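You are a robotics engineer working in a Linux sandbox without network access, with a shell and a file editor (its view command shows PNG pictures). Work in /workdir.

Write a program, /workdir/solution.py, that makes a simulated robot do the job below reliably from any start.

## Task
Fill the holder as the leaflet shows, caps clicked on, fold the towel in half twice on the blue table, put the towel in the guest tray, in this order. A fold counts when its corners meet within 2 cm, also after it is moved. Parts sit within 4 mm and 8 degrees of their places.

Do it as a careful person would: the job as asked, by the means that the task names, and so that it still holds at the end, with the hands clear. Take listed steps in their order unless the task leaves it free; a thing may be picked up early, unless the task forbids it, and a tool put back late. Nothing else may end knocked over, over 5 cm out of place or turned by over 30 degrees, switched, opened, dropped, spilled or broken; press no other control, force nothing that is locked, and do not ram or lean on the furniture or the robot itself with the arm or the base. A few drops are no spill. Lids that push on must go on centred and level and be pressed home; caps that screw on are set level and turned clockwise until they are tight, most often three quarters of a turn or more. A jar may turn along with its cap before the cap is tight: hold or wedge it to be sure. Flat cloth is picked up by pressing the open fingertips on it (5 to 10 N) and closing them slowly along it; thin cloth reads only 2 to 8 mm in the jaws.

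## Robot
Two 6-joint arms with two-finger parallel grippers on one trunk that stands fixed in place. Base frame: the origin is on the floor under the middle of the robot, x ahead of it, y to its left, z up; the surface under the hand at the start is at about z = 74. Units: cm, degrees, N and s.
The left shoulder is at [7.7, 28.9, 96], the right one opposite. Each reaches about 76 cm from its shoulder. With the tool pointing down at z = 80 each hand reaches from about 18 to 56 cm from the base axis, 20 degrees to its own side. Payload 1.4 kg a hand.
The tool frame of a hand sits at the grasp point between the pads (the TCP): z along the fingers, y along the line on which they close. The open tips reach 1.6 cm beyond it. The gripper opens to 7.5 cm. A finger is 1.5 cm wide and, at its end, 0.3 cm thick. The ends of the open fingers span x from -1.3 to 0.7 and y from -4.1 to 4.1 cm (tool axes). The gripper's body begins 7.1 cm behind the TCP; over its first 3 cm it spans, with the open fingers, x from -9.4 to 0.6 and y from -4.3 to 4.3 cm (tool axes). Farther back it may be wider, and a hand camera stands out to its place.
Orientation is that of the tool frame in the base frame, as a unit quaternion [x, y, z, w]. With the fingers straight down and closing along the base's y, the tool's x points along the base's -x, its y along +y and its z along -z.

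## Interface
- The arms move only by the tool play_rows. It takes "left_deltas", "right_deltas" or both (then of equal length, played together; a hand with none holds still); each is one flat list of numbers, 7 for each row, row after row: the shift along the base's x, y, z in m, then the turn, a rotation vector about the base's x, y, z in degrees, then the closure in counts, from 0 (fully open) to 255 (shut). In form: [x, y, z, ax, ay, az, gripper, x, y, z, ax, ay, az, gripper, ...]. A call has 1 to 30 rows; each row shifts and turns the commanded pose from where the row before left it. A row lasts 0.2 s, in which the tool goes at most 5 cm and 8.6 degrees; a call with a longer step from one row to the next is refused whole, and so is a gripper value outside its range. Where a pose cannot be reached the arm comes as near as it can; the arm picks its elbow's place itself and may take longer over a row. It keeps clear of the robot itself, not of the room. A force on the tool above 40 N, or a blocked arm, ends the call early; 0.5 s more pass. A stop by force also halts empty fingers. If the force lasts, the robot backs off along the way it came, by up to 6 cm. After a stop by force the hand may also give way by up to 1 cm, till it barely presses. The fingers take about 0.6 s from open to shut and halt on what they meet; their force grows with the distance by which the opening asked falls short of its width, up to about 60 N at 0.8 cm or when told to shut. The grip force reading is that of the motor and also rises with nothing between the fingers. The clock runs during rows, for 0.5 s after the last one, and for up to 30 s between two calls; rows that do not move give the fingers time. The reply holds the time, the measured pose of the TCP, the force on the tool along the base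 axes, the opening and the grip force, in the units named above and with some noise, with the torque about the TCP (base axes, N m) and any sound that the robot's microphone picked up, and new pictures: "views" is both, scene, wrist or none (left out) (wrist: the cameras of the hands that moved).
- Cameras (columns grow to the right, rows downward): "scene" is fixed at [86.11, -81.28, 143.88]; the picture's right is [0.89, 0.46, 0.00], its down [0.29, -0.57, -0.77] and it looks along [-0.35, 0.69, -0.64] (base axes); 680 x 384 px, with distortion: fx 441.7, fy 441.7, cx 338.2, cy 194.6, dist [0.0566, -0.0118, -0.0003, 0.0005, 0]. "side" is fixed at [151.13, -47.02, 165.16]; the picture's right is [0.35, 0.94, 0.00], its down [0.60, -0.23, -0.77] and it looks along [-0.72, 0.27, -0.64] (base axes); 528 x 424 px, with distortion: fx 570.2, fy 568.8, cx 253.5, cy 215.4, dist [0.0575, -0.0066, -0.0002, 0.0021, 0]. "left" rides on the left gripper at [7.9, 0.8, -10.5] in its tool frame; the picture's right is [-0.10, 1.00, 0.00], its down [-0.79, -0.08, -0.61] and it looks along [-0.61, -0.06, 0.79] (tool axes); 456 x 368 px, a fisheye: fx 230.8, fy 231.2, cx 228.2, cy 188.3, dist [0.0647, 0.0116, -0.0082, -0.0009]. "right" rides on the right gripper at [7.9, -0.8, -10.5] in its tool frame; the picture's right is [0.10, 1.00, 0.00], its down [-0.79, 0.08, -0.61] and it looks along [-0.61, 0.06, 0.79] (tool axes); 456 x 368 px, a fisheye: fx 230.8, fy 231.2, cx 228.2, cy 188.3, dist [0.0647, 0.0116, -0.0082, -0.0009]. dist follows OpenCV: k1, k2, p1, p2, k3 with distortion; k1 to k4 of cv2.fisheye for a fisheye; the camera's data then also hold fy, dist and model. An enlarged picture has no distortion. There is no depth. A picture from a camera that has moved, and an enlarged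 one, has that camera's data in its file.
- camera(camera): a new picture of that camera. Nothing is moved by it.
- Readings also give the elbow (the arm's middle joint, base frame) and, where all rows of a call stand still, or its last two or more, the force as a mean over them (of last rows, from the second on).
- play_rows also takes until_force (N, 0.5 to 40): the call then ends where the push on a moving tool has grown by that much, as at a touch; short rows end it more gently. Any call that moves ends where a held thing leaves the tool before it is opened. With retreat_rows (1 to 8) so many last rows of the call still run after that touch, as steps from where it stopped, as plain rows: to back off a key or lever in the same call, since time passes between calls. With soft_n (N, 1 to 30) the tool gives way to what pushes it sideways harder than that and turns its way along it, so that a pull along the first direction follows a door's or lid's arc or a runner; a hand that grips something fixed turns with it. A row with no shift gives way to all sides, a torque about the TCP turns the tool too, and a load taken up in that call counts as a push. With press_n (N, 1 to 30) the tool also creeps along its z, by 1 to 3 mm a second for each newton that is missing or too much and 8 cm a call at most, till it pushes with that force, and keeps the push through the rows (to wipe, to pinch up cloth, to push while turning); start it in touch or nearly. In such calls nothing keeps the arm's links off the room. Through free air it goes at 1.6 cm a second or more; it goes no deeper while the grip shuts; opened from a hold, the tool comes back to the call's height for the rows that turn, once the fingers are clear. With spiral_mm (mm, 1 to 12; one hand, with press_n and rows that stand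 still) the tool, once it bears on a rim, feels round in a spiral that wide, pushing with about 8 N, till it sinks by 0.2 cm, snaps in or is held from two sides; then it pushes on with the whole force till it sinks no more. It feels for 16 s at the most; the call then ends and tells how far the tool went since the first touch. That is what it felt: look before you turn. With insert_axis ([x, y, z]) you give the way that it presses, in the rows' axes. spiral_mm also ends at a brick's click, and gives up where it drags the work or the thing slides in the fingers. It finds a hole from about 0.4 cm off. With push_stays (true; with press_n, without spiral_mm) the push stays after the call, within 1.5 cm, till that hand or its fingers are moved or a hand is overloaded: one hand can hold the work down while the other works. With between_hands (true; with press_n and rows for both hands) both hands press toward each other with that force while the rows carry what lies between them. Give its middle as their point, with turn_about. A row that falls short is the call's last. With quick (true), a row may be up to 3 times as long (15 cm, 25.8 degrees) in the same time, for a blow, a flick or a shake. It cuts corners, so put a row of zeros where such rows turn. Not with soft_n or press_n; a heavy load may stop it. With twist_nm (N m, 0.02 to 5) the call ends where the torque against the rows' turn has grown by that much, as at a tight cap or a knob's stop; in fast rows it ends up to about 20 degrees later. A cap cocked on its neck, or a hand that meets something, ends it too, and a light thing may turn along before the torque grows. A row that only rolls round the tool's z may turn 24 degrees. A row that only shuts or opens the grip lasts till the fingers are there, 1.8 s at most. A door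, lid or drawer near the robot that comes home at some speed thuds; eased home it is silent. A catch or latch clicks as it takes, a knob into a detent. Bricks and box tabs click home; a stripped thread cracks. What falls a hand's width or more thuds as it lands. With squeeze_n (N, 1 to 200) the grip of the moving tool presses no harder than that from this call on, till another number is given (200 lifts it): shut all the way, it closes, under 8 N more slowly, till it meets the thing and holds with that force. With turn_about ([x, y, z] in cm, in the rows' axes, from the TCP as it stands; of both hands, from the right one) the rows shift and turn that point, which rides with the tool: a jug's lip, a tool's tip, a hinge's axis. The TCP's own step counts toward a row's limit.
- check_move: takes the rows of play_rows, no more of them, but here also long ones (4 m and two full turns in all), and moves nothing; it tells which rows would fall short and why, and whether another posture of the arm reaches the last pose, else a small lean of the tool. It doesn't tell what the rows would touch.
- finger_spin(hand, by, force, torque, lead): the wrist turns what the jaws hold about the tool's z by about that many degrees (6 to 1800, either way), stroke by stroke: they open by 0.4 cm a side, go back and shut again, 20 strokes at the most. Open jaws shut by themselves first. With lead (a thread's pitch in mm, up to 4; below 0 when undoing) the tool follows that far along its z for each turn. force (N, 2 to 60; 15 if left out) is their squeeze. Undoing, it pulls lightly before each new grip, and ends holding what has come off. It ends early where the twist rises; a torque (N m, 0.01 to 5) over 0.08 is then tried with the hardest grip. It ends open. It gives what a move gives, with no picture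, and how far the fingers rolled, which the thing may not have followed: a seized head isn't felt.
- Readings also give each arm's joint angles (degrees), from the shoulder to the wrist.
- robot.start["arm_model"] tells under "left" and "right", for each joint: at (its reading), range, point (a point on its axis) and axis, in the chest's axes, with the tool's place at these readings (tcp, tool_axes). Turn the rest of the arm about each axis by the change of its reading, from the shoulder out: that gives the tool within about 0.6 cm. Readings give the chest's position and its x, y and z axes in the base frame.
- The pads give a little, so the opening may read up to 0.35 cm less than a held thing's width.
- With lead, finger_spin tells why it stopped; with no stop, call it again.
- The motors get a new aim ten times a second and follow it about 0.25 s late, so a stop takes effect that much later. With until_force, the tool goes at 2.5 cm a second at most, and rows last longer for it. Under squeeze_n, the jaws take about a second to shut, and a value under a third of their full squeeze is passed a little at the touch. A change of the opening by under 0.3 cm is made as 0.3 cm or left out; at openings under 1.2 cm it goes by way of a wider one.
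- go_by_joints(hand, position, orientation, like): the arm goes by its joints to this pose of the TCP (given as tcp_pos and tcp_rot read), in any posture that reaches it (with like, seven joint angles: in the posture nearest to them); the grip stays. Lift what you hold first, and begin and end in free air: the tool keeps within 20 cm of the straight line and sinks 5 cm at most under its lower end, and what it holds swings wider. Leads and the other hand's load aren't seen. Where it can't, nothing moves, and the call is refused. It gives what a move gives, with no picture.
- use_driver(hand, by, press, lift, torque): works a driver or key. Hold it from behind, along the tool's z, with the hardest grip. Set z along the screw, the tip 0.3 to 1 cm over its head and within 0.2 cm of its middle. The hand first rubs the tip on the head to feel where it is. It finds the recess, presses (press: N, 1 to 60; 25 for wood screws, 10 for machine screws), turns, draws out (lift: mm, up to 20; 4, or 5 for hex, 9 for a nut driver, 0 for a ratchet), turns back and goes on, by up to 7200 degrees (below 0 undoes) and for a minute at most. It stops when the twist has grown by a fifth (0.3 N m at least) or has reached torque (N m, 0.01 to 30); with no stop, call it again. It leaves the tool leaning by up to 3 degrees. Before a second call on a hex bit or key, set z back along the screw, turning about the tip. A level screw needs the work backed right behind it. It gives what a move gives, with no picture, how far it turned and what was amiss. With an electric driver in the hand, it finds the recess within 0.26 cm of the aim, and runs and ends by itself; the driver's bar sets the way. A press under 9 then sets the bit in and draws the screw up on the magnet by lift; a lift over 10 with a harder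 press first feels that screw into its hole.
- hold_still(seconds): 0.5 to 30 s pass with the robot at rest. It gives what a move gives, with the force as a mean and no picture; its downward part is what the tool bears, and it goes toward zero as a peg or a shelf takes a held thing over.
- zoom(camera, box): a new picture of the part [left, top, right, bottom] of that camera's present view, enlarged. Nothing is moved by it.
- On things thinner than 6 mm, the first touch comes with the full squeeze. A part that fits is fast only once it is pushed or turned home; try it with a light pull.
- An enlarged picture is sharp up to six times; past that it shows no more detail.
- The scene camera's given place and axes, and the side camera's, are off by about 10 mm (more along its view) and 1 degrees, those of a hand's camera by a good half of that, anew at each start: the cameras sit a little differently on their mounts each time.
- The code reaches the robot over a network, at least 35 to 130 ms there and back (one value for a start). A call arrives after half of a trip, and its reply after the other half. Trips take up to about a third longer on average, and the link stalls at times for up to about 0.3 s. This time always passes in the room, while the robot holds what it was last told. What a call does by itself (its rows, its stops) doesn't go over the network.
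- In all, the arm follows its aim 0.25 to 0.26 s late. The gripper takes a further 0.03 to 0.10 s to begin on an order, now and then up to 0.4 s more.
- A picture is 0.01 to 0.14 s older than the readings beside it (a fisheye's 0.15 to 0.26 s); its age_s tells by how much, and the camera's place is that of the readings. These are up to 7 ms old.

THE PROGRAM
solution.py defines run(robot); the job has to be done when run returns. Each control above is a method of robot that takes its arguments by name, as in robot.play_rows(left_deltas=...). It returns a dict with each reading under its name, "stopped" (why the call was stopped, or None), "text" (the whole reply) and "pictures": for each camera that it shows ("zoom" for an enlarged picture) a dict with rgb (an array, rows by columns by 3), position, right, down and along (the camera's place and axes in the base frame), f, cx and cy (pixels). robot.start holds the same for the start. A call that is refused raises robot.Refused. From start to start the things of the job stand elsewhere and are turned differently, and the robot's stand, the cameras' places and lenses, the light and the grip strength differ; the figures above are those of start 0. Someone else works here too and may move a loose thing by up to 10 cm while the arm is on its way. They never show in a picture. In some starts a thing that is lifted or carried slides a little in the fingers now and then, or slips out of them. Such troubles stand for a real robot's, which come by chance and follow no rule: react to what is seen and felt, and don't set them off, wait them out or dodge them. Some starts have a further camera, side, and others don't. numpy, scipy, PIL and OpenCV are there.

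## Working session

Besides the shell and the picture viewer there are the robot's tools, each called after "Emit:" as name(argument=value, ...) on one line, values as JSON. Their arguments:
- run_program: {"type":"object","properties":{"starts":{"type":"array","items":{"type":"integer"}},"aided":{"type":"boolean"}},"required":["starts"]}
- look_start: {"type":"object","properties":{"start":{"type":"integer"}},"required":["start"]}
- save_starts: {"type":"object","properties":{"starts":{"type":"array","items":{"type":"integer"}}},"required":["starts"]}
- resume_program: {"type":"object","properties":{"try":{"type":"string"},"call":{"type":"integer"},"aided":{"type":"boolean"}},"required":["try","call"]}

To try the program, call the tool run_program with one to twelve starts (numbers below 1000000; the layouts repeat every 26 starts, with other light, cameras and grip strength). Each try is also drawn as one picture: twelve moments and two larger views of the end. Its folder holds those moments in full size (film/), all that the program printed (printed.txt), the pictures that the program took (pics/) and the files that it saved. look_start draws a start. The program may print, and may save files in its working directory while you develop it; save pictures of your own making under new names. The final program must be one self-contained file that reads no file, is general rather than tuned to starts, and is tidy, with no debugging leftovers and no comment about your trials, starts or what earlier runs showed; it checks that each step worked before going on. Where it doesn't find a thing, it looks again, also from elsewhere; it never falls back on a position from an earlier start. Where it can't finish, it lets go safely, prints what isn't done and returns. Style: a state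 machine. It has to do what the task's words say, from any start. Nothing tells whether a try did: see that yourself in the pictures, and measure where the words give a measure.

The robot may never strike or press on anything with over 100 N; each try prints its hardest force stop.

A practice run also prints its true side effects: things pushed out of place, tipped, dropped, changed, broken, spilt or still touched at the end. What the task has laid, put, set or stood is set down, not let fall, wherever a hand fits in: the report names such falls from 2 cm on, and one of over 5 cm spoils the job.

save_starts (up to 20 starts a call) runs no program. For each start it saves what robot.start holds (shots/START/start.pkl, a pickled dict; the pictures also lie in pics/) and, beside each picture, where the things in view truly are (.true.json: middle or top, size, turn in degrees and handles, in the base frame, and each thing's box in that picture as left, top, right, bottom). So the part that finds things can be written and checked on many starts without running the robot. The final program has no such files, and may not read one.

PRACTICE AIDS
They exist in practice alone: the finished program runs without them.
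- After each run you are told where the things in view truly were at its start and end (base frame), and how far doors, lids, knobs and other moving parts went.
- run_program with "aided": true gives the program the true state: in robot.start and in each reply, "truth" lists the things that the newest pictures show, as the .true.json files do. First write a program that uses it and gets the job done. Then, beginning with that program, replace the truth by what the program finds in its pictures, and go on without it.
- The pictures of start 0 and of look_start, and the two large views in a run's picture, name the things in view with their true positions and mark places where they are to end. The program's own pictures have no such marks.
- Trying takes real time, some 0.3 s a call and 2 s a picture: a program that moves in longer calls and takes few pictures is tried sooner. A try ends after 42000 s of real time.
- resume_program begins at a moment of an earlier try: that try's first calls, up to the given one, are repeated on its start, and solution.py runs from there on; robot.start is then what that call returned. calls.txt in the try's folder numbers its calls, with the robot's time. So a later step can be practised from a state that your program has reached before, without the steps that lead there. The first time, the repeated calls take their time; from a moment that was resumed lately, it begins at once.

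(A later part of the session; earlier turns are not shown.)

```bash
cd /workdir && ls && wc -l src/*.py && cat src/j_job.py
```

```text
FILM
__pycache__
base.py
build.py
cal1.py
cal2.py
cal_obs.pkl
colstat.py
core.py
cs.py
cy.py
dev.py
e1.py
ed.py
f1.py
f2.py
ft.py
ft2.py
go1
hdr.py
lay.py
lg
lk.py
log.txt
lw
map.py
mj.py
mjall
mk.py
mock.py
mock2.py
mont.py
ms.py
mv.py
old.txt
old_g_towel.py
p1.py
p10.py
p11.py
p12.py
p13.py
p2.py
p3.py
p4.py
p5.py
p6.py
p7.py
p8.py
p9.py
pf.py
pics
q1.py
q10.py
q11.py
q12.py
q13.py
q14.py
q15.py
q16.py
q17.py
q18.py
q19.py
q2.py
q3.py
q4.py
q5.py
q6.py
q7.py
q8.py
q9.py
r1.py
r2.py
r3.py
r3all
r4.py
resume.txt
rp.py
runs
s1.py
s10.py
s11.py
s12.py
s13.py
s14.py
s15.py
s16.py
s17.py
s18.py
s19.py
s2.py
s20.py
s21.py
s22.py
s23.py
s24.py
s3.py
s4.py
s5.py
s6.py
s7.py
s8.py
s9.py
see.py
sh1
shots
solution.py
src
src_016
src_058
src_061
src_062
st.py
start0
surveys.txt
t1.py
t2.py
tb.py
tb2.py
tb3.py
tl
tr.py
tw.py
v
variants.txt
vw.py
wh.py
x1.py
x2.py
x_fold1.py
x_transfer.py
xh.py
xv.py
   198 src/a_geometry.py
   421 src/b_vision.py
   172 src/c_calibration.py
   466 src/d_scene.py
   312 src/e_arm.py
   332 src/f_holder.py
   196 src/g_towel.py
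   334 src/h_strokes.py
   285 src/i_folding.py
   287 src/j_job.py
  3003 total
# ---------------------------------------------------------------------------------------------
# The state machine
# ---------------------------------------------------------------------------------------------

MOST_UNFOLDINGS = 40


class Job:
    def __init__(self, robot):
        self.link = Link(robot)
        self.scene, self.arms = unknown_scene(self.link)
        self.way = self.missing = None
        self.troubles = self.searches = self.picks = self.folds = self.refolds = self.tries = 0
        self.towel = self.tips = self.ends = self.open_side = self.laid_at = None
        self.spread_site = self.fold_site = None
        self.unfoldings, self.let_go_at = [], []
        self.surveyed = self.shifted = False
        self.chance = np.random.default_rng(0)

    def survey(self):
        """Maps the table with all cameras and calibrates the arms on it."""
        scene, arms = self.scene, self.arms = unknown_scene(self.link)
        views = []
        for camera in self.link.fixed_cameras:
            views.append(scene.view(camera, self.link.picture(camera)))
            scene.observe(views[-1])
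        views += [arm.look() for arm in arms]
        for ahead in grid([45], [0, 25, -25], [TABLE_Z]):
            views += look_with_either(arms, ahead, 0.3) if scene.holder_mark is None else []
        if scene.holder_mark is None:
            raise Trouble('the holder is not to be seen')
        scene.find_fixtures(views)
        for arm in arms[::-1]:
            arm.other.park()
            holder = place(scene.holder)
            things = np.mean([scene.foot(thing) for thing in scene.things if thing.support > 0.45] or [holder], 0)
            targets = [things, holder] if arm.hand == 'left' else [holder, carry(scene.holder, [20, -12, 0])]
            views += filter(None, (look_at(arm, target) for target in (targets + [(things + holder) / 2]) * 2))
        scene.find_fixtures(views)
        if scene.table is None or scene.tray is None or len(scene.last_known) > 2:
            raise Trouble('the pictures give no clear map of the table')
        self.surveyed = True
        return 'choose'

    def target(self, kind):
        """Where a thing of this kind goes next, and the bottle that a cap would go on."""
        if kind != CAP:
            return self.scene.hole(kind), None
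        bottle = next(bottle for bottle in map(self.scene.seated, BOTTLES[3::-1]) if not bottle.capped)
        return self.scene.foot(bottle) + CAP_SEAT * UP, bottle

    def choose(self):
        """Bottles first, then caps; the far end of the holder before the near one."""
        scene = self.scene
        wanted = [kind for kind in BOTTLES[::-1] if not scene.seated(kind)]
        if not wanted and all(scene.seated(kind).capped for kind in BOTTLES[:4]):
            return 'inspect'
        self.missing = next((kind for kind in wanted or [CAP] if not scene.loose(kind)), None)
        if self.missing is not None:
            return 'search'
        ways = [plan_carry(self.arms, thing, *self.target(kind)) for kind in wanted or [CAP] for thing in scene.loose(kind)]
        ways = [way for way in ways if way]
        if not ways:
            raise Trouble('there is no way to grip the things that are left')
        self.way = min(ways, key=lambda way: way.cost - 6 * way.thing.kind + 5 * way.thing.failures)
        return 'pick' if self.picks < 60 else 'give_up'

    def search(self):
        self.searches += 1
        target = self.scene.place_to_search(self.missing)
        if (target is None or self.searches > 10) and self.missing == CAP and not self.shifted:
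            return 'shift_towel'
        if target is None or self.searches > 50:
            return 'give_up'
        look_with_either(self.arms, target, 0.3)
        return 'choose'

    def pick(self):
        self.picks += 1
        self.way.thing.failures += 1
        pick_up(self.way)
        return 'put'

    def put(self):
        if not self.way.final:
            set_down(self.way)
        elif self.way.thing.kind == CAP:
            press_cap(self.way, self.target(CAP)[1])
        else:
            seat_bottle(self.way)
        return 'choose'

    def recover(self):
        """After trouble: find out what the hands still hold, get clear of the work and look."""
        holding = [arm for arm in self.arms if holds_cloth(arm)]
        if holding:
            put_down(holding)
        for arm in self.arms:
            if arm.load and arm.gap < width_of(arm.load.kind) - 0.9:
                self.scene.lose(arm.load, load_foot(arm))
                arm.load = None
            if arm.load and self.way.snapped:
                self.target(CAP)[1].capped = True
                let_go(arm)
            arm.rise()
            if arm.load:
                return 'replan'
        return 'survey' if not self.surveyed else 'choose' if self.scene.sought else 'view_towel'

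    def replan(self):
        """The hand still holds its load: it tries once more, then sets the thing down to grip it anew."""
        way, arm = self.way, self.way.arm
        check_load(arm)
        target, bottle = self.target(arm.load.kind)
        held = {(arm, way.slant): (0, way.pick)}
        again = cheapest_carry(way.thing, held, target, grasp_options([arm], arm.load.kind, target, 1.0, [bottle]), True)
        if again is None or way.setbacks:
            again = relay([arm], way.thing, held) or relay([arm], way.thing, held, None, 90) or again
        if again is None:
            raise Trouble(f'there is no place for the {NAMES[arm.load.kind]}')
        self.way, again.setbacks = again, way.setbacks + 1
        return 'put'

    def look_at_towel(self):
        scene = self.scene
        around = self.towel.middle if self.towel else scene.heap.mean(0) if len(scene.heap) else spot_towel(self.arms)
        around, self.laid_at = at_height(around, TABLE_Z) if self.laid_at is None else self.laid_at, None
        self.towel = survey_towel(self.arms, around, 2 ** self.folds)
        return self.towel

    def best_tips(self):
        """The towel's tips, those first that are most like corners; chance keeps a vain try from repeating."""
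        return sorted(self.tips, key=lambda tip: self.chance.normal(0, 0.1) - tip.likeness - norm(tip.point - self.towel.middle) / 25)

    def shift_towel(self):
        """A cap that is nowhere to be seen may lie under the towel."""
        scene, towel = self.scene, self.look_at_towel()
        self.tips = towel.tips()
        lanes = carry(sites(scene, 28, 16)[0], [(8, 9, 0), (8, -9, 0)])
        lanes = lanes[np.argsort(abs(norm(lanes.mean(1) - towel.middle) - 30) + abs(scene.inset(lanes) - 19).max(1))[:3]]
        shake_out(plan_shake(self.arms, self.best_tips(), lanes), towel)
        self.shifted, self.laid_at = True, lanes[0].mean(0)
        scene.find_heap(self.look_at_towel().views + fixed_views(self.link, scene))
        scene.search_anew(CAP, towel.middle)
        return 'choose'

    def inspect(self):
        """Looks whether the holder is filled as it should be; from then on only the towel and the tray matter."""
        scene = self.scene
        views = [view for kind in (ORANGE, PINK) for view in look_with_either(self.arms, scene.hole(kind) + 4 * UP, 0.5)]
        for bottle in map(scene.seated, BOTTLES):
            if scene.absent(views, bottle):
                scene.lose(bottle, scene.foot(bottle))
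                return 'choose'
        scene.things, scene.sought = [thing for thing in scene.things if thing.seated], ()
        self.troubles = 0
        look_at_tray(self.arms)
        return 'view_towel'

    def view_towel(self):
        """Judges from the towel's outline how far the folding has got. An untidy towel is opened and folded again."""
        towel = self.look_at_towel()
        if self.scene.tray_moved(towel.views) or self.fold_site is None:
            self.spread_site, self.fold_site = spreading_site(self.arms), folding_site(self.arms)
        self.tips, self.top = towel.tips(), None
        if self.folds:
            near_side, depth, length, least_depth = towel.box(self.open_side)
            self.ends = Corner.pair(near_side, length)[::self.fold_site[1]]
            in_tray = self.scene.within_tray(towel.points).min() > -2
            leeway = 1.5 + in_tray + 0.3 * self.refolds
            neat = least_depth > SHORT / 2 - leeway / 2 and depth < SHORT / 2 + 0.4 * self.folds + leeway and self.tries < 4
            if neat and self.folds == 2 and abs(length - LONG / 2 - 0.5) < leeway:
                return 'finish' if in_tray else 'stow'
            if neat and abs(length - LONG - 1) < leeway:
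                self.folds = 1
                return 'fold_across'
            self.refolds += 1
            self.top = LAYER * np.clip(round(LONG * SHORT / towel.area), 2, 4) + TRAY_FLOOR * in_tray
        self.folds = self.tries = 0
        if len(self.unfoldings) >= MOST_UNFOLDINGS:
            return 'give_up'
        return 'shake_out' if self.top else 'fold_lengthwise'

    def shake_out(self):
        """A towel that is folded, or that has stayed doubled through an earlier shake, is taken by its top layer."""
        site, depth = self.spread_site
        lanes = carry(site @ shift(grid([min(depth, 22) / 2], [0, 3, -3, 6, -6, 9, -9], [0])), [(0, 24, 0), (0, -24, 0)])
        lane = lanes[self.scene.gap(lanes + UP).min(1).clip(0, 6).argmax()]
        top = self.top or 2 * LAYER * (self.unfoldings.count('shake') % 2)
        self.unfoldings.append('shake')
        self.let_go_at = []
        shake_out(plan_shake(self.arms, self.best_tips(), [lane], top), self.towel)
        self.laid_at = lane.mean(0)
        return 'view_towel'

    def spread_out(self):
        """Lifts the towel by two tips that lie far apart; those that hung lowest the last time are the surest."""
        site, depth = self.spread_site
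        just_held = {tip for tip in self.tips for nip in self.let_go_at if norm(tip.point - nip) < 10}
        least = 0.1 if self.unfoldings[-1:] == ['shake'] else 0.65
        pairs = [pair for pair in combinations(self.tips, 2) if norm(pair[0].point - pair[1].point) > SHORT + 3
                 and self.towel.promise(*pair) > (2 if set(pair) <= just_held else least)]
        uphill = site[:3, 0] * 0.03 * (self.unfoldings[-1:] != ['shake'])
        pairs.sort(key=lambda pair: (pair[0].point + pair[1].point) @ uphill - self.towel.promise(*pair) + self.chance.normal(0, 0.05))
        plans = (plan_spread(self.arms, pair, site) for pair in pairs)
        courses = next(filter(None, plans), None) if 'shake' in self.unfoldings[-5:] else None
        if courses is None:
            return 'shake_out'
        self.unfoldings.append('spread')
        spread_out(courses, self.towel, site, depth)
        self.let_go_at = [nip_of(arm) for arm in self.arms]
        self.laid_at = carry(site, [depth / 2, 0, 0])
        return 'view_towel'

    def fold_lengthwise(self):
        site, flap_side = self.fold_site
        worth_trying = self.towel.area > 0.45 * LONG * SHORT and self.unfoldings[-3:] != ['fold'] * 3
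        least = 0.85 - 0.01 * len(self.unfoldings)
        plan = plan_fold(self.arms, self.towel, self.best_tips(), site, least) if worth_trying else None
        if plan is None:
            return 'spread_out'
        self.unfoldings.append('fold')
        edge = fold_lengthwise(*plan, site, flap_side, least + 0.1)
        if edge is None:
            lay_out(plan[0], *self.spread_site)
            self.let_go_at = [nip_of(arm) for arm in self.arms]
            self.laid_at = carry(self.spread_site[0], [SHORT / 2, 0, 0])
        else:
            self.folds, self.open_side, self.laid_at = 1, azimuth(edge[:3, 0]), carry(edge, [SHORT / 4, 0, 0])
        return 'view_towel'

    def fold_across(self):
        self.tries += 1
        fold_across(self.arms, *self.ends)
        self.tries = 0
        self.folds, self.laid_at = 2, carry(self.ends[1].pose, [SHORT / 4, -self.ends[1].side * LONG / 4, 0])
        return 'view_towel'

    def stow(self):
        corner = self.ends[1]
        self.tries += 1
        look_at_tray(self.arms)
        arm, stance = take_stack(self.arms, corner)
        self.open_side = lay_stack(arm, corner.side, stance)
        self.tries, self.laid_at = 0, place(self.scene.tray) + 0.8 * UP
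        return 'view_towel'

    def finish(self):
        self.withdraw()
        print('Done: the holder is filled and the folded towel lies in the tray.')

    def give_up(self):
        self.withdraw()
        for kind in BOTTLES:
            bottle = self.scene.seated(kind)
            if bottle is None:
                print(f'Not done: the {NAMES[kind]} is not in the holder.')
            if kind != PURPLE and not (bottle and bottle.capped):
                print(f'Not done: the {NAMES[kind]} has no cap on.')
        print(f'Not done: the towel does not lie folded in the tray; {self.folds} of its 2 folds are made.')

    def withdraw(self):
        """Sets down what the hands still hold and takes them away from the work."""
        for arm in self.arms:
            try:
                if arm.load or holds_cloth(arm):
                    put_down([arm])
                arm.park()
            except Trouble as trouble:
                print(f'The {arm.hand} arm stays where it is: {trouble}.')

    STATES = ('survey', 'choose', 'search', 'pick', 'put', 'recover', 'replan', 'shift_towel', 'inspect', 'view_towel',
              'shake_out', 'spread_out', 'fold_lengthwise', 'fold_across', 'stow', 'finish', 'give_up')

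    def work(self, state):
        """Runs the states, each of which names the next one."""
        while state in self.STATES:
            try:
                state = getattr(self, state)()
            except Trouble as trouble:
                print(f'Setback in {state}: {trouble}.')
                self.troubles += 1
                state = 'recover' if self.troubles < (10 if self.scene.sought else 25) else 'give_up'


def run(robot):
    Job(robot).work('survey')
```

```bash
cd /workdir && cat src/i_folding.py
```

```text
# ---------------------------------------------------------------------------------------------
# Handling the towel
# ---------------------------------------------------------------------------------------------

# How far the upper corners are set back from the lower ones, along and outward, at the end that stays and at the flap.
SETBACKS = np.array([(-0.1, -0.3), (0.6, -1.2)])
FLIP_LEAN = 10
RETRY_LEANS = (0, 4, -4, 8)


def nip_of(arm):
    return place(arm.pose @ shift(NIP))


def holds_cloth(arm):
    return arm.load is None and arm.closure > 250 and arm.gap > 0.03 and arm.reading('finger_force') > 1.5


def sweep(paths, speed=3.0, held=True):
    """Leads the fingertips of one hand or both through their poses, in step."""
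    ways = {arm: np.concatenate([[arm.command], arm.linkage.tool(arm.aim_for(np.array(poses)))]) @ shift(NIP)
            for arm, poses in paths.items()}
    steps = np.array([difference(way[:-1], way[1:]) for way in ways.values()])
    time = np.r_[0, np.cumsum(np.maximum(norm(steps[..., :3]) / speed, norm(steps[..., 3:]) / 7).max(0) + 1e-6)]
    moments = np.interp(eased(int(np.ceil(1.32 * time[-1]))) * time[-1], time, np.arange(len(time)))
    legs = np.minimum(moments.astype(int), len(time) - 2)
    rows = {arm: arm.rows(np.concatenate([between(way[leg], way[leg + 1], [moment - leg]) for leg, moment in zip(legs, moments)])
                          @ shift(-NIP)) for arm, way in ways.items()}
    reply = next(iter(paths)).link.play(rows)
    if reply['stopped']:
        raise Trouble(f'the hands stopped: {reply["stopped"]}')
    if held and not all(map(holds_cloth, paths)):
        raise Trouble('the towel has slipped from the fingers')


def note_lag(arms):
    """The lag that friction has left will be much the same after a further move in the same direction."""
    for arm in arms:
        arm.lag = (arm.linkage.solve(arm.command)[0] - arm.reach(arm.pose)[0]).clip(-2 * PLAY, 2 * PLAY)


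def sight_corner(arm, corner, layers, reach=2.5):
    seen = corner.fitted([arm.look()], layers, reach)
    if seen.score < FLAT - 0.15:
        raise Trouble('a corner of the towel does not lie as it did')
    return seen


class Pinch:
    """A hand that takes the hem beside a corner. It looks from the first pose and pinches in the stance of the second."""

    def __init__(self, arm, grip, corner, poses, facing=0):
        self.arm, self.grip, self.corner, self.facing, self.outlook = arm, grip, corner, facing, poses[0]
        self.stance = inverse(corner.hem(facing).frames(grip.start)[1]) @ poses[1]
        self.planned_heading, self.poses, self.stray = corner.heading, None, None

    def aim(self):
        self.corner = sight_corner(self.arm, self.corner, self.grip.layers)

    def hover(self):
        """Brings the open fingertips just over the hem. After a miss the hand leans a little otherwise."""
        arm, grip = self.arm, self.grip
        arm.rise()
        arm.travel(self.outlook, grip.opening)
        self.aim()
        rows = grip.outer_finger + (0, 0, 0, RETRY_LEANS[arm.misses % 4], 0)
        for heading in (self.corner.heading, self.planned_heading):
            hem = Corner(shift(self.corner.point) @ turn(2, heading), self.corner.side).hem(self.facing)
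            self.poses = hem.frames(rows) @ shift(np.outer(grip.gaps / 2, [0, -hem.side, 0])) @ self.stance
            if arm.reach(self.poses)[1].min() > 0:
                break
        arm.line(raised(self.poses[0], 4))
        arm.approach(raised(self.poses[0], 1.8))

    def pressing(self):
        """The rows that set the fingertips down and press, and those that close them slowly."""
        arm, grip = self.arm, self.grip
        touch = arm.bearing(self.poses[0], NIP, 0)
        poses = np.array([arm.bearing(pose, NIP, grip.press) for pose in self.poses])
        down = np.r_[between(arm.command, touch, [0, 0.4, 0.75, 1]), between(touch, poses[0], [0, 0.5, 1])]
        return arm.rows(down), arm.rows(np.r_[poses, poses[[-1, -1]]], np.r_[grip.gaps[1:], 0, 0])

    def note_stray(self):
        """How far along the hem and outward the fingertips have come down beside their aim."""
        hem = self.corner.hem(self.facing)
        along, outward, _ = (nip_of(self.arm) - carry(self.poses[0], NIP)) @ hem.pose[:3, :3]
        self.stray = np.array([along, hem.side * outward, 0, 0, 0])


class TipPinch(Pinch):
    """A hand that takes the tip at which a course begins; after a miss it tries farther in, or for the top layer lower down."""

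    def __init__(self, course, footprint):
        super().__init__(course.arm, course.grip, course.hem, course.poses()[[2, 0]])
        self.footprint = footprint

    def aim(self):
        if self.poses is None:
            if not self.footprint.still_there(self.arm.look()):
                raise Trouble('the towel has been moved')
        elif self.grip is TOP_GRIP:
            self.corner = Corner(raised(self.corner.pose, -0.6), self.corner.side)
        else:
            self.corner = self.corner.moved(0, -0.7)


def take_hold(*pinches):
    link = pinches[0].arm.link
    for _ in range(3):
        for pinch in pinches:
            pinch.hover()
        arms = [pinch.arm for pinch in pinches]
        down, closing = zip(*(pinch.pressing() for pinch in pinches))
        if link.play(dict(zip(arms, down)), squeeze_n=200)['stopped']:
            raise Trouble('the fingers have met something on their way down')
        for pinch in pinches:
            pinch.note_stray()
        if link.play(dict(zip(arms, closing)))['stopped']:
            link.play({arm: [[0, 0, 0, 0, 0, 0, 255]] for arm in arms})
        for arm in arms:
            arm.misses = 0 if holds_cloth(arm) else arm.misses + 1
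        pinches = [pinch for pinch in pinches if pinch.arm.misses]
        if not pinches:
            return
        for pinch in pinches:
            pinch.arm.grip(1.5)
    raise Trouble('the fingers have missed the towel')


def release(arms, opening=3.0, ways_out=None):
    """Opens slowly, so that the hem unbends, draws the fingers out from under it and goes up."""
    arms[0].link.play({arm: np.c_[np.zeros((6, 6)), np.linspace(arm.closure, closure_for(opening), 7)[1:]] for arm in arms})
    if ways_out:
        sweep(dict(zip(arms, ways_out)), 1.0, held=False)
    for arm in arms:
        arm.rise(1.5)


def stretch(arms):
    """Draws the hands apart till the towel is taut between them, and eases off. Gives their distance."""
    left, right = arms
    way = unit((nip_of(left) - nip_of(right)) * (1, 1, 0))

    def widen(by):
        left.link.play({arm: [np.r_[way * by / 400 * arm.linkage.side, 0, 0, 0, 255]] * 2 for arm in arms})
        return norm(nip_of(left) - nip_of(right))

    spans = [0, widen(1.5)]
    while spans[-1] - spans[-2] > 0.8 and spans[-1] < DIAGONAL - 3:
        spans.append(widen(1.5))
    if not all(map(holds_cloth, arms)):
        raise Trouble('the towel has slipped from the fingers')
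    return spans[-1] - 0.3


def spread_out(courses, footprint, site, depth):
    take_hold(*(TipPinch(course, footprint) for course in courses))
    sweep({course.arm: course.poses()[1:] for course in courses})
    lay_out(courses, site, depth)


def lay_out(holds, site, depth):
    """Draws the towel taut as it hangs at the end of these courses, and lays it out away from the robot."""
    arms = [hold.arm for hold in holds]
    courses = plan_laying(holds, site, depth, stretch(arms))
    sweep({course.arm: course.poses()[:1] for course in courses})
    sweep({course.arm: course.poses()[1:] for course in courses}, 2.5)
    release(arms)


def shake_out(course, footprint):
    """Lets the towel hang from one hand, which untangles it, and lays it down at full length."""
    arm, poses = course.arm, course.poses()
    arm.other.park()
    take_hold(TipPinch(course, footprint))
    sweep({arm: poses[1:7]}, 4)
    sweep({arm: poses[7:]})
    release([arm])


def fold_lengthwise(courses, corners, site, flap_side, least):
    """Hangs the towel from the ends of a long edge, lays half of it down and sets these corners on the lower ones.

    The upper half will run on the inside of the second fold, so it is set back a little from the flap's end.
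    Gives the middle of the strip's open side; if the lower edge does not come to lie flat, the towel is left hanging.
    """
    arms = [course.arm for course in courses]
    pinches = [Pinch(course.arm, HEM_GRIP, corner, course.poses(), course.facing) for course, corner in zip(courses, corners)]
    take_hold(*pinches)
    sweep({course.arm: course.poses()[2:len(PEEL) + 1] for course in courses})
    lower = Corner.pair(site, LONG + 0.6)

    def follow(rows, speed, setbacks=SETBACKS):
        ends = [corner.moved(*setback) for corner, setback in zip(lower, setbacks[::-flap_side])]
        sweep({course.arm: hem_course(course.arm, course.facing, (end, rows + pinch.stray)).poses(course.costs.argmin())
               for course, pinch, end in zip(courses, pinches, ends)}, speed)

    follow(FIRST_FOLD[:-4], 2, 0 * SETBACKS)
    for look in range(4):
        seen = [corner.fitted([arm.look()], 1, 4 if look else 6, 20) for arm, corner in zip(arms, lower)]
        length = norm(seen[0].point - seen[1].point)
        hung_short = not look and carry(inverse(site), place(edge_between(*seen)))[0] > 3
        if min(corner.score for corner in seen) < least or abs(length - LONG) > 1.5 or hung_short:
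            follow(FIRST_FOLD[[-7, -9, 0]], 2)
            return None
        expected, lower = lower, Corner.pair(edge_between(*seen), length)
        if look and max(norm(corner.point - before.point) for corner, before in zip(lower, expected)) < 1:
            break
        follow(FIRST_FOLD[[-4]], 1.5, 0 * SETBACKS)
    follow(FIRST_FOLD[-3:-1], 1.5)
    note_lag(arms)
    follow(FIRST_FOLD[-1:], 1)
    release(arms)
    return edge_between(*lower)


def fold_across(arms, flap, end):
    """Flips one end of the strip onto the other; half way, the hand looks where that one lies by now."""
    course = cheapest(Course.along(arm, STRIP_GRIP.opening, (flap, SECOND_FOLD)) for arm in arms)
    arm, pinch = course.arm, Pinch(course.arm, STRIP_GRIP, flap, course.poses())
    arm.other.park()
    take_hold(pinch)

    def arc_to(corner):
        arc = SECOND_FOLD[2:]
        from_flap, to_end = pinch.corner.frames(arc), Corner(corner.pose, flap.side).moved(0, LONG).frames(arc + pinch.stray * (1, -1, 0, 0, 0))
        shares = np.linspace(0, 1.1, len(arc)).clip(0, 1)
        frames = np.concatenate([between(a, b, [share]) for a, b, share in zip(from_flap, to_end, shares)])
        way = Course(arm, frames @ turn(0, flap.side * FLIP_LEAN * shares), arc[:, 4], 3, leans=flap.side * LEANS[2:])
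        return way.poses(course.costs.argmin())

    sweep({arm: arc_to(end)[:7]}, 2.5)
    end = sight_corner(arm, end, 2, 4)
    poses = arc_to(end)
    sweep({arm: poses[7:-2]}, 2)
    note_lag([arm])
    sweep({arm: poses[-2:-1]}, 1.5)
    release([arm], 3.0, [poses[-1:]])


def take_stack(arms, corner):
    """Lifts the folded towel by the end with its corners. Gives the arm and its stance."""
    courses = [Course.along(arm, STACK_GRIP.opening, (corner, LIFT_STACK)) for arm in arms]
    costs = np.array([course.costs + Berth(course.arm, corner.side).costs for course in courses])
    index, stance = np.unravel_index(costs.argmin(), costs.shape)
    if np.isinf(costs.min()):
        raise Trouble('no arm reaches from the towel to the tray')
    arm, poses = arms[index], courses[index].poses(stance)
    arm.other.park()
    take_hold(Pinch(arm, STACK_GRIP, corner, poses))
    sweep({arm: poses[2:]})
    return arm, stance


def lay_stack(arm, side, stance):
    """Swings the hanging stack over the tray and lays it in. Gives the heading of its short edges."""
    scene = arm.scene
    for _ in range(3):
        poses = Berth(arm, side).poses(stance)
        sweep({arm: swing_to(arm, poses[0])})
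        if not scene.tray_moved([arm.look()] + fixed_views(arm.link, scene)):
            break
    sweep({arm: poses[1:]}, 2)
    release([arm], 4.0)
    return azimuth(poses[-1][:3, 1]) - 90


def put_down(arms):
    """Brings whatever the hands still hold well over the table, lowers it as far as there is room, and lets go of it."""
    paths = {}
    for arm in arms:
        height = max(0, (load_foot(arm)[2] if arm.load else nip_of(arm)[2] - 3) - TABLE_Z)
        inward = np.clip(17 - arm.scene.inset(nip_of(arm)), 0, 2 * height) * arm.scene.table[:3, 1]
        paths[arm] = [arm.pose]
        for step in (inward * (arm.load is None), -height * UP):
            way = shift(np.linspace(0, step, 24)) @ paths[arm][-1]
            paths[arm].append(way[np.argmin(np.r_[np.isfinite(effort(arm, way[1:], 3.5)), False])])
    sweep(paths, held=False)
    for arm in arms:
        arm.load = None
    release(arms, 4.2)
```

```bash
cd /workdir && cat src/h_strokes.py
```

```text
# ---------------------------------------------------------------------------------------------
# Planning the ways of the towel
# ---------------------------------------------------------------------------------------------

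NIP = np.array([0.2, 0.0, 1.6])
TILTS = np.arange(-25, 76, 7.5)
SWIVELS_ON_CLOTH = np.arange(-60, 61, 20)
LEANS = np.array([-20, -10, 0, 12, 24, 36, 48])
# Degrees by which the hand's stance may stray: while the cloth lies, while it bends and while it hangs.
FIRM, EASY, FREE = 5, 20, 35
DEAR = 10


class EdgeGrip:
    """A pinch across an edge: one fingertip bears on the cloth, the other sweeps the hem up against it."""

    def __init__(self, layers, along, opening, lean, press=5.0, clear=1.0, floor=-0.3, rows=8):
        self.layers, self.along, self.opening, self.press, self.clear = layers, along, opening, press, clear
        self.hem, self.gaps = opening - clear, np.linspace(opening, min(1 + 0.3 * layers, 1.6), rows)
        leans = np.minimum(np.degrees(np.arcsin(0.43 * layers / (self.gaps + 0.3))), lean)
        self.lean = leans[-1]
        self.outer_finger = stroke(along, self.gaps - self.hem, floor, leans, 0)
        self.start = np.array([[min(3.5, along + 2), -1, 10, leans[0], EASY], [along, -self.hem, 0, self.lean, FIRM]])


def stroke(along, outward, height, lean, give):
    """A way for the fingertips in the axes of a corner."""
    return np.stack(np.broadcast_arrays(along, outward, height, lean, give), -1).astype(float)


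def first_fold_strokes(grip):
    """Peeling the towel up, laying its lower half away from the robot, and bringing the upper half back.

    The lower edge must meet the table on a shallow slope, or it would roll under.
    """
    angles, radius = np.radians([90, 70, 55, 35, 20, 0]), 12.25 - grip.hem
    peel = stroke(0, -grip.hem - np.array([1, 4]), [6, 14], grip.lean, 10)
    lay = stroke(0, [4, 3, -0.5, -4, -6.5, -10.4, -13.5, -14.5], [27, 25.2, 24, 23, 22, 18.5, 15.5, 12.5], grip.lean, 10)
    arc = stroke(0, radius * np.cos(angles) - 12.25, 1.7 + 0.9 * radius * np.sin(angles), grip.lean, [10] * 5 + [FIRM])
    return np.r_[grip.start, peel], np.r_[lay, arc]


def second_fold_stroke(grip):
    """The pinch, an arc to the strip's other end, and the way out from under the hem."""
    angles, radius = np.radians(np.arange(18, 181, 18)), LONG / 2 - grip.hem - 1.05
    shares = (1 - np.cos(angles)) / 2
    arc = stroke(grip.along, -grip.hem - 2 * radius * shares, 2.8 * shares + 0.8 * radius * np.sin(angles),
                 np.linspace(grip.lean, 5, 10), [EASY] * 9 + [15])
    return np.r_[grip.start, arc, arc[-1:] + (0, -2.5, 3.5, 0, 0)]


def carry_strokes(grip):
    """Lifting the stack by its corners, and laying it down with the crease first."""
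    sunk = np.array([-4, 0, 1.5, 3.5, 6, 10, 14, 17.7])
    ahead = 0.85 * sunk.clip(0) + 4 * (1 - np.exp(-(sunk + 1).clip(0) / 4))
    aside = np.interp(sunk, (2, 17.7), (1.6 * (6.7 - grip.along), 0))
    lift = stroke(grip.along + aside[0] * np.array([0, 0.1, 0.3, 0.6]), -grip.hem - np.array([1, 4, 9, 13]), [5, 11, 17, 23],
                  grip.lean, [10, 15, EASY, EASY])
    lay = stroke(grip.along + aside, ahead - ahead[-1] - 3.2, 19 - sunk, np.linspace(35, grip.lean, 8), [EASY] + [8] * 6 + [FIRM])
    return np.r_[grip.start, lift], lay


SHEET_GRIP = EdgeGrip(1, 2.0, 4.2, 15)
HEM_GRIP = EdgeGrip(1, 0, 3.5, 15)
STRIP_GRIP = EdgeGrip(2, 6.5, 5.0, 22)
STACK_GRIP = EdgeGrip(4, 5.0, 7.0, 26, press=7.0, rows=15)
# With both fingertips lightly on the cloth, only its top layer comes along.
TOP_GRIP = EdgeGrip(0, 2.0, 3.2, 0, press=2.0, clear=-1.5, floor=-0.8)
PEEL, FIRST_FOLD = first_fold_strokes(HEM_GRIP)
SECOND_FOLD = second_fold_stroke(STRIP_GRIP)
LIFT_STACK, LAY_STACK = carry_strokes(STACK_GRIP)


def effort(arm, poses, opening):
    """How awkward poses are for an arm: without end where they are out of reach or something is in the way."""
    angles, slack = arm.reach(poses)
    cost, near = np.full(slack.shape, np.inf), slack > 1
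    centres, radii = arm.balls(angles[near], opening)
    over_table = np.where(radii > 1.3, centres[..., 2] - TABLE_Z - 1.5, 9)
    room = (np.minimum(arm.scene.gap(centres, hollow=True), over_table) - radii) * np.where(radii < 0.7, 2.5, 1)
    room = np.minimum(room.min(-1), arm.body_room(angles[near], opening))
    cost[near] = np.where(room > 0.3, 8 / np.minimum(slack[near], 16) + 1 / np.clip(room, 0.3, 3), np.inf)
    return cost


class Course:
    """An arm's way through frames for its fingertips, priced for each stance (tilt) of the hand.

    At each frame the hand may tilt and swivel from that stance by about the degrees given, and lean more or less.
    """

    def __init__(self, arm, frames, give, opening, swivels=(0,), leans=(0,)):
        stances, choices = grid([0], TILTS), grid(swivels, TILTS, leans)
        holds = turn(0, -choices[:, 2]) @ tool_pose(0 * UP, *choices[:, :2].T) @ shift(-NIP)
        self.options = frames[..., None, :, :] @ holds
        straying = (norm(stances[:, None] - choices[:, :2]) / np.reshape(give, (-1, 1, 1))) ** 2
        leaning = (choices[:, 2] / np.where(place(frames)[..., 2:] > TABLE_Z + 1, 30, 3)) ** 2
        cost = (effort(arm, self.options, opening) + leaning)[..., None, :] + straying
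        self.picks, cost = cost.argmin(-1), cost.min(-1)
        self.costs = cost.mean(-2) + 0.3 * cost.max(-2) + abs(TILTS - 10) / 40
        self.arm, self.cost = arm, self.costs.min(-1)

    @classmethod
    def along(cls, arm, opening, *parts, **freedom):
        """The course for strokes, each given with its corner."""
        frames = np.concatenate([corner.frames(rows) for corner, rows in parts], -3)
        return cls(arm, frames, np.concatenate([rows[:, 4] for _, rows in parts]), opening, **freedom)

    def poses(self, stance=None):
        stance = self.costs.argmin() if stance is None else stance
        if np.isinf(self.costs[stance]):
            raise Trouble(f'the {self.arm.hand} arm has no way with the towel')
        return self.options[np.arange(len(self.options)), self.picks[:, stance]]


def hem_course(arm, facing, *parts, leans=LEANS):
    """The course of a hand that holds the long edge beside a corner; each stroke is given with its corner."""
    course = Course.along(arm, HEM_GRIP.opening, *[(corner.hem(facing), rows) for corner, rows in parts], leans=facing * leans)
    course.facing = facing
    return course


def hanging_course(arm, facing, frames, give=FREE, pinches=np.empty((0, 4, 4)), opening=3.0):
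    """A course on which the towel hangs from a hand that faces left (1), right (-1) or about ahead (0)."""
    freedom = dict(leans=facing * LEANS) if facing else dict(swivels=SWIVELS_ON_CLOTH)
    gives = [FIRM, 10, EASY][:len(pinches)] + [EASY if facing else give] * len(frames)
    course = Course(arm, np.r_[pinches, frames @ turn(2, 90 * facing) @ turn(0, -12 * facing)], gives, opening, **freedom)
    course.facing = facing
    return course


def cheapest(courses):
    return min(courses, key=lambda course: course.cost)


def apart(courses):
    """The least distance between the two arms along their courses."""
    (left, left_radii), (right, right_radii) = (course.arm.balls(course.arm.reach(course.poses())[0], 3.5) for course in courses)
    return (norm(left[:, :, None] - right[:, None]) - left_radii[:, None] - right_radii).min()


def room_round(scene, frames, length, depth):
    cloth = carry(frames, grid(np.linspace(0, depth, 6), np.linspace(-0.5, 0.5, 13) * length, [1]))
    return np.minimum(scene.gap(cloth), scene.inset(cloth) - 1.5).min(-1)


def sites(scene, length, depth):
    """Free rectangles on the table, as the middles of their near sides, and the room round them."""
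    along, inset, yaw = grid(np.arange(-33, 25, 3), np.arange(4, 17, 1.5), [-16, -8, 0, 8, 16]).T
    along = along + carry(inverse(scene.table), place(scene.holder))[0]
    frames = scene.table @ shift(np.c_[along, inset, 0 * yaw]) @ turn(2, 90 + yaw)
    room = room_round(scene, frames, length, depth)
    return frames[room > 1.5], room[room > 1.5]


class Berth:
    """An arm's ways of laying a stack in the tray: with its corners at either end, and a little askew if need be."""

    def __init__(self, arm, side):
        end, skew, aside, along = grid([0, 180], np.arange(-24, 25, 8), np.arange(-2.4, 2.5, 1.2), [-1.5, 0, 1.5]).T
        frames = (arm.scene.tray @ turn(2, end) @ shift(np.c_[aside, along, 0 * end]) @ turn(2, skew)
                  @ shift([-SHORT / 4 - 0.7, side * LONG / 4, 0]))
        sideways = abs(skew) / 6 + abs(aside)
        for allowed in (1.4, 2.8, 4.1):
            fits = sideways < allowed
            self.courses = [Course.along(arm, 4, (Corner(frame, side), LAY_STACK), leans=side * LEANS) for frame in frames[fits]]
            costs = np.array([course.costs for course in self.courses]) + (0.6 * sideways ** 2 + abs(along) / 3)[fits, None]
            if costs.min() < DEAR or norm(place(arm.scene.tray) - arm.linkage.base) > 85:
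                break
        self.picks, self.costs = costs.argmin(0), costs.min(0)

    def poses(self, stance):
        return self.courses[self.picks[stance]].poses(stance)


def swing_to(arm, goal):
    """The way to a pose on which the hanging stack keeps off the bottles: the arm draws in or rises if need be."""
    shares, ways = np.linspace(0, 1, 13)[1:, None], []
    for delay, inward, lift in grid([1, 3], [0, 6, 12], [0, 4, 8]):
        angles = arm.angles + (arm.reach(goal)[0] - arm.angles) * shares ** (1, delay, delay, delay, 1, 1)
        poses = arm.drift @ arm.calibration.true_links(arm.hand, angles)[:, 6]
        poses = shift((lift * UP - inward * level(arm.heading_to(place(poses)))) * np.sin(np.pi * shares)) @ poses
        hem = place(poses @ shift(NIP))[:, None] + np.r_[4.5 * CIRCLE, 9 * CIRCLE] - (LONG / 2 + 1) * UP
        room = box_gap(arm.scene.holder, (-13, -1.7, -20), (13, 1.7, CEILING - TABLE_Z), hem).min(1)
        ways.append((effort(arm, poses, 1.5).clip(0, 50).max() + (delay + inward + lift) / 12 - room.clip(-9, 2.5).sum(), poses))
    return min(ways, key=lambda way: way[0])[1]


def hem_costs(arms, edges, rows, leans=LEANS[2::2]):
    """What a stroke costs both arms from the ends of each of these long edges."""
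    return sum(np.min([hem_course(arm, facing, (corner, rows), leans=leans).cost for facing in (1, -1)], 0)
               for arm, corner in zip(arms, Corner.pair(edges)))


def folding_site(arms):
    """Where the strip's open side should lie so that all that follows is in reach, and the side of its flap."""
    frames, room = sites(arms[0].scene, LONG + 2, SHORT / 2 + 0.5)
    first = 12 / np.minimum(room, 6) + hem_costs(arms, frames, FIRST_FOLD[[-1]])
    near = first < first.min() + DEAR
    frames, first = frames[near], 12 / np.minimum(room[near], 6) + hem_costs(arms, frames[near], FIRST_FOLD[[0, 7, -1]])
    frames, first = frames[np.isfinite(first)], first[np.isfinite(first)]
    ends, plans = Corner.pair(frames), []
    for flap, end in (ends, ends[::-1]):
        berths = {arm: Berth(arm, end.side).costs for arm in arms}
        carries = [(Course.along(arm, STACK_GRIP.opening, (end, LIFT_STACK[[1, -1]])).costs + berth).min(-1)
                   for arm, berth in berths.items() if np.isfinite(berth).any()]
        cost = first + np.min(carries, 0, initial=np.inf)
        for index in np.argsort(cost)[:min(40, np.isfinite(cost).sum())]:
            flips = (Corner(flap.pose[index] @ shift([(0, 0, 0), (-2, 0, 0)]), flap.side), SECOND_FOLD[1::2])
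            second = np.min([Course.along(arm, STRIP_GRIP.opening, flips).cost for arm in arms], 0).clip(0, (np.inf, DEAR)).mean()
            plans.append((cost[index] + second, index, flap.side))
    cost, index, side = min(plans, default=(np.inf, 0, 0))
    if np.isinf(cost):
        raise Trouble('there is no place to fold the towel')
    return frames[index], side


def spreading_stroke(hang, depth, run_up):
    """Laying a towel that hangs so far from two hands away from the robot; a long run-up keeps its lower edge flat."""
    heights = np.r_[hang + np.array([3, 1.2, -1.6, -4.5]), np.linspace(hang - 8, 2.5, 4)]
    ahead = np.r_[-run_up, 1 - run_up, 5.2 - run_up / 2, 9.3, hang - heights[4:] + (5.3, 5.5, 4.2, 2.5)]
    return stroke(np.minimum(ahead, depth - 2), 0, heights, 0, FREE)


def spreading_site(arms):
    """The place where the towel can be laid out deepest with its near corners easy to pinch, and that depth."""
    scene, (frames, _) = arms[0].scene, sites(arms[0].scene, LONG + 4, 16)
    pinches = sum(hem_costs(arms, frames @ shift(stray), PEEL[:2], LEANS[2:3]) for stray in ((-2, 1, 0), (3, -1, 0))) / 2
    near = pinches < pinches.min() + DEAR
    frames, pinches, plans = frames[near], pinches[near], []
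    for depth in (26, 24, 22, 19, 16):
        room = room_round(scene, frames, LONG + 4, depth)
        for index in np.flatnonzero(room > 1.5):
            plans.append((pinches[index] + 6 / min(room[index], 4) - depth / 2.5, index, depth))
    for _, index, depth in sorted(plans):
        strokes = [corner.frames(spreading_stroke(SHORT - 1.5, depth, 4)) for corner in Corner.pair(frames[index], LONG - 2)]
        if all(hanging_course(arm, 0, way).cost < 5 for arm, way in zip(arms, strokes)):
            return frames[index], depth
    raise Trouble('there is no place to spread the towel')


def feasible(courses):
    return all(course.cost < DEAR for course in courses) and apart(courses) > 2


def plan_fold(arms, footprint, tips, site, least):
    """Both arms' courses for the first fold and the corners they start from, if a long edge lies flat."""
    for pair in permutations([tip for tip in tips if tip.flat and tip.corner.score > least], 2):
        left, right = corners = [tip.corner for tip in pair]
        in_line = max(left.points_to(right.point), right.points_to(left.point)) < 30
        if left.side > right.side and in_line and footprint.promise(*pair) > 2:
            courses = [cheapest(hem_course(arm, facing, (corner, PEEL), (end, FIRST_FOLD)) for facing in (1, -1))
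                       for arm, corner, end in zip(arms, corners, Corner.pair(site))]
            if feasible(courses):
                return courses, corners
    return None


def course_from(arm, tip, frames, give, other=None, top=None):
    """The easiest course that begins with a pinch at a tip of the towel and goes on through these frames.

    The towel hangs smoothest from a pinch across the edge that leads to the other hand's tip.
    Given the height of the top layer, the hand takes only that.
    """
    def side_for(heading):
        return 1 if wrap(heading - azimuth(frames[0, :3, 0])) > 0 else -1

    def way(grip, nip, outward, price):
        side = side_for(outward)
        return grip, Corner(flat_pose(*nip[:2], outward - 90 * side) @ shift([-grip.along, side * grip.hem, 0]), side), 0, price

    corner = tip.corner
    ways = [way(TOP_GRIP if top else STRIP_GRIP, tip.point - 4 * level(tip.outward), tip.outward + swing, 2 + abs(swing) / 25)
            for swing in (0, -25, 25, -50, 50)]
    if tip.flat and not top:
        ways.append(way(SHEET_GRIP, place(corner.frames(SHEET_GRIP.start)[1]), corner.heading + 90 * corner.side, 1.5))
    if tip.flat and other and corner.points_to(other.point) < 20:
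        ways += [(HEM_GRIP, hem, side_for(hem.heading), -1) for hem in map(corner.hem, (1, -1))]
    courses = []
    for grip, hem, facing, price in ways:
        hem = Corner(raised(hem.pose, top or 0), hem.side)
        pinches = raised(hem.frames(grip.start)[1], np.array([0, 4, 10.5]))
        course = hanging_course(arm, facing, frames, give, pinches, grip.opening + 2)
        fingers = place(hem.frames(stroke(grip.along, np.linspace(-grip.hem, grip.clear, 6), 0, 0, 0)))
        astride_rim = abs(arm.scene.within_tray(fingers)).min() < 1.5
        course.grip, course.hem, course.cost = grip, hem, course.cost + price + DEAR * astride_rim
        courses.append(course)
    return cheapest(courses)


def plan_spread(arms, tips, site):
    """Both arms' courses from a pinch at two tips of the towel to where it hangs over the site."""
    tips = sorted(tips, key=lambda tip: -tip.point @ site[:3, 1])
    middles = raised(between(edge_between(*tips), site @ shift([-1.5, 0, 0]), [0.1, 0.3, 0.55, 0.8, 1]),
                     np.array([17, 23, 27, 29, 29]))
    ends = Corner.pair(middles, norm(tips[0].point - tips[1].point) - 8)
    courses = [course_from(arm, tip, end.pose, FREE, other) for arm, tip, other, end in zip(arms, tips, tips[::-1], ends)]
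    return courses if feasible(courses) else None


def plan_laying(holds, site, depth, span):
    """Courses that lay the hanging towel out: from lower down, less deep, to one side or more steeply if need be.

    The ends of a diagonal are pinched again afterward, so they are kept well off the far things.
    """
    hang = np.clip(LONG * SHORT / (span + 3) - 1.5, 22, 33)
    depth = min(depth, 20) if span > LONG + 1 else depth
    changes = grid([0, 2, 5], [0, 4, 8, 12], [0, 3, -3, 7, -7], [0, 3, 6])
    for lower, shorter, aside, steeper in changes[np.argsort(abs(changes) @ (2, 1, 0.7, 0.6))]:
        way = spreading_stroke(hang - lower, depth - shorter, 7.5 - steeper)
        courses = [hanging_course(hold.arm, hold.facing, end.frames(way))
                   for hold, end in zip(holds, Corner.pair(site @ shift([0, aside, 0]), span))]
        if all(course.cost < DEAR for course in courses):
            return courses
    raise Trouble('there is no room to lay the towel out')


def shaking_course(arm, tip, start, end, top):
    """From a pinch up to where the towel hangs free, and down a slope that lays it out."""
    shares = np.array([(0.1, 0.1, 0.45), (0.3, 0.3, 0.68), (0.65, 0.65, 0.88), (1, 1, 1)])
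    nip = tip.point - 3 * level(tip.outward)
    points = np.r_[nip + (start - nip) * shares, np.linspace(start, end, 7)[1:]]
    return course_from(arm, tip, shift(points) @ turn(2, arm.heading_to(points)), 60, top=top)


def plan_shake(arms, tips, lanes, top=None):
    """The easiest course that hangs the towel from one of its tips, the first if it can be, and lays it in a lane."""
    for tip in tips:
        for height in (48, 43, 38):
            course = cheapest(shaking_course(arm, tip, start + height * UP, end + 2 * UP, top)
                              for arm in arms for lane in lanes for start, end in (lane, lane[::-1]))
            if course.cost < DEAR:
                return course
    raise Trouble('no tip of the towel is within reach')
```

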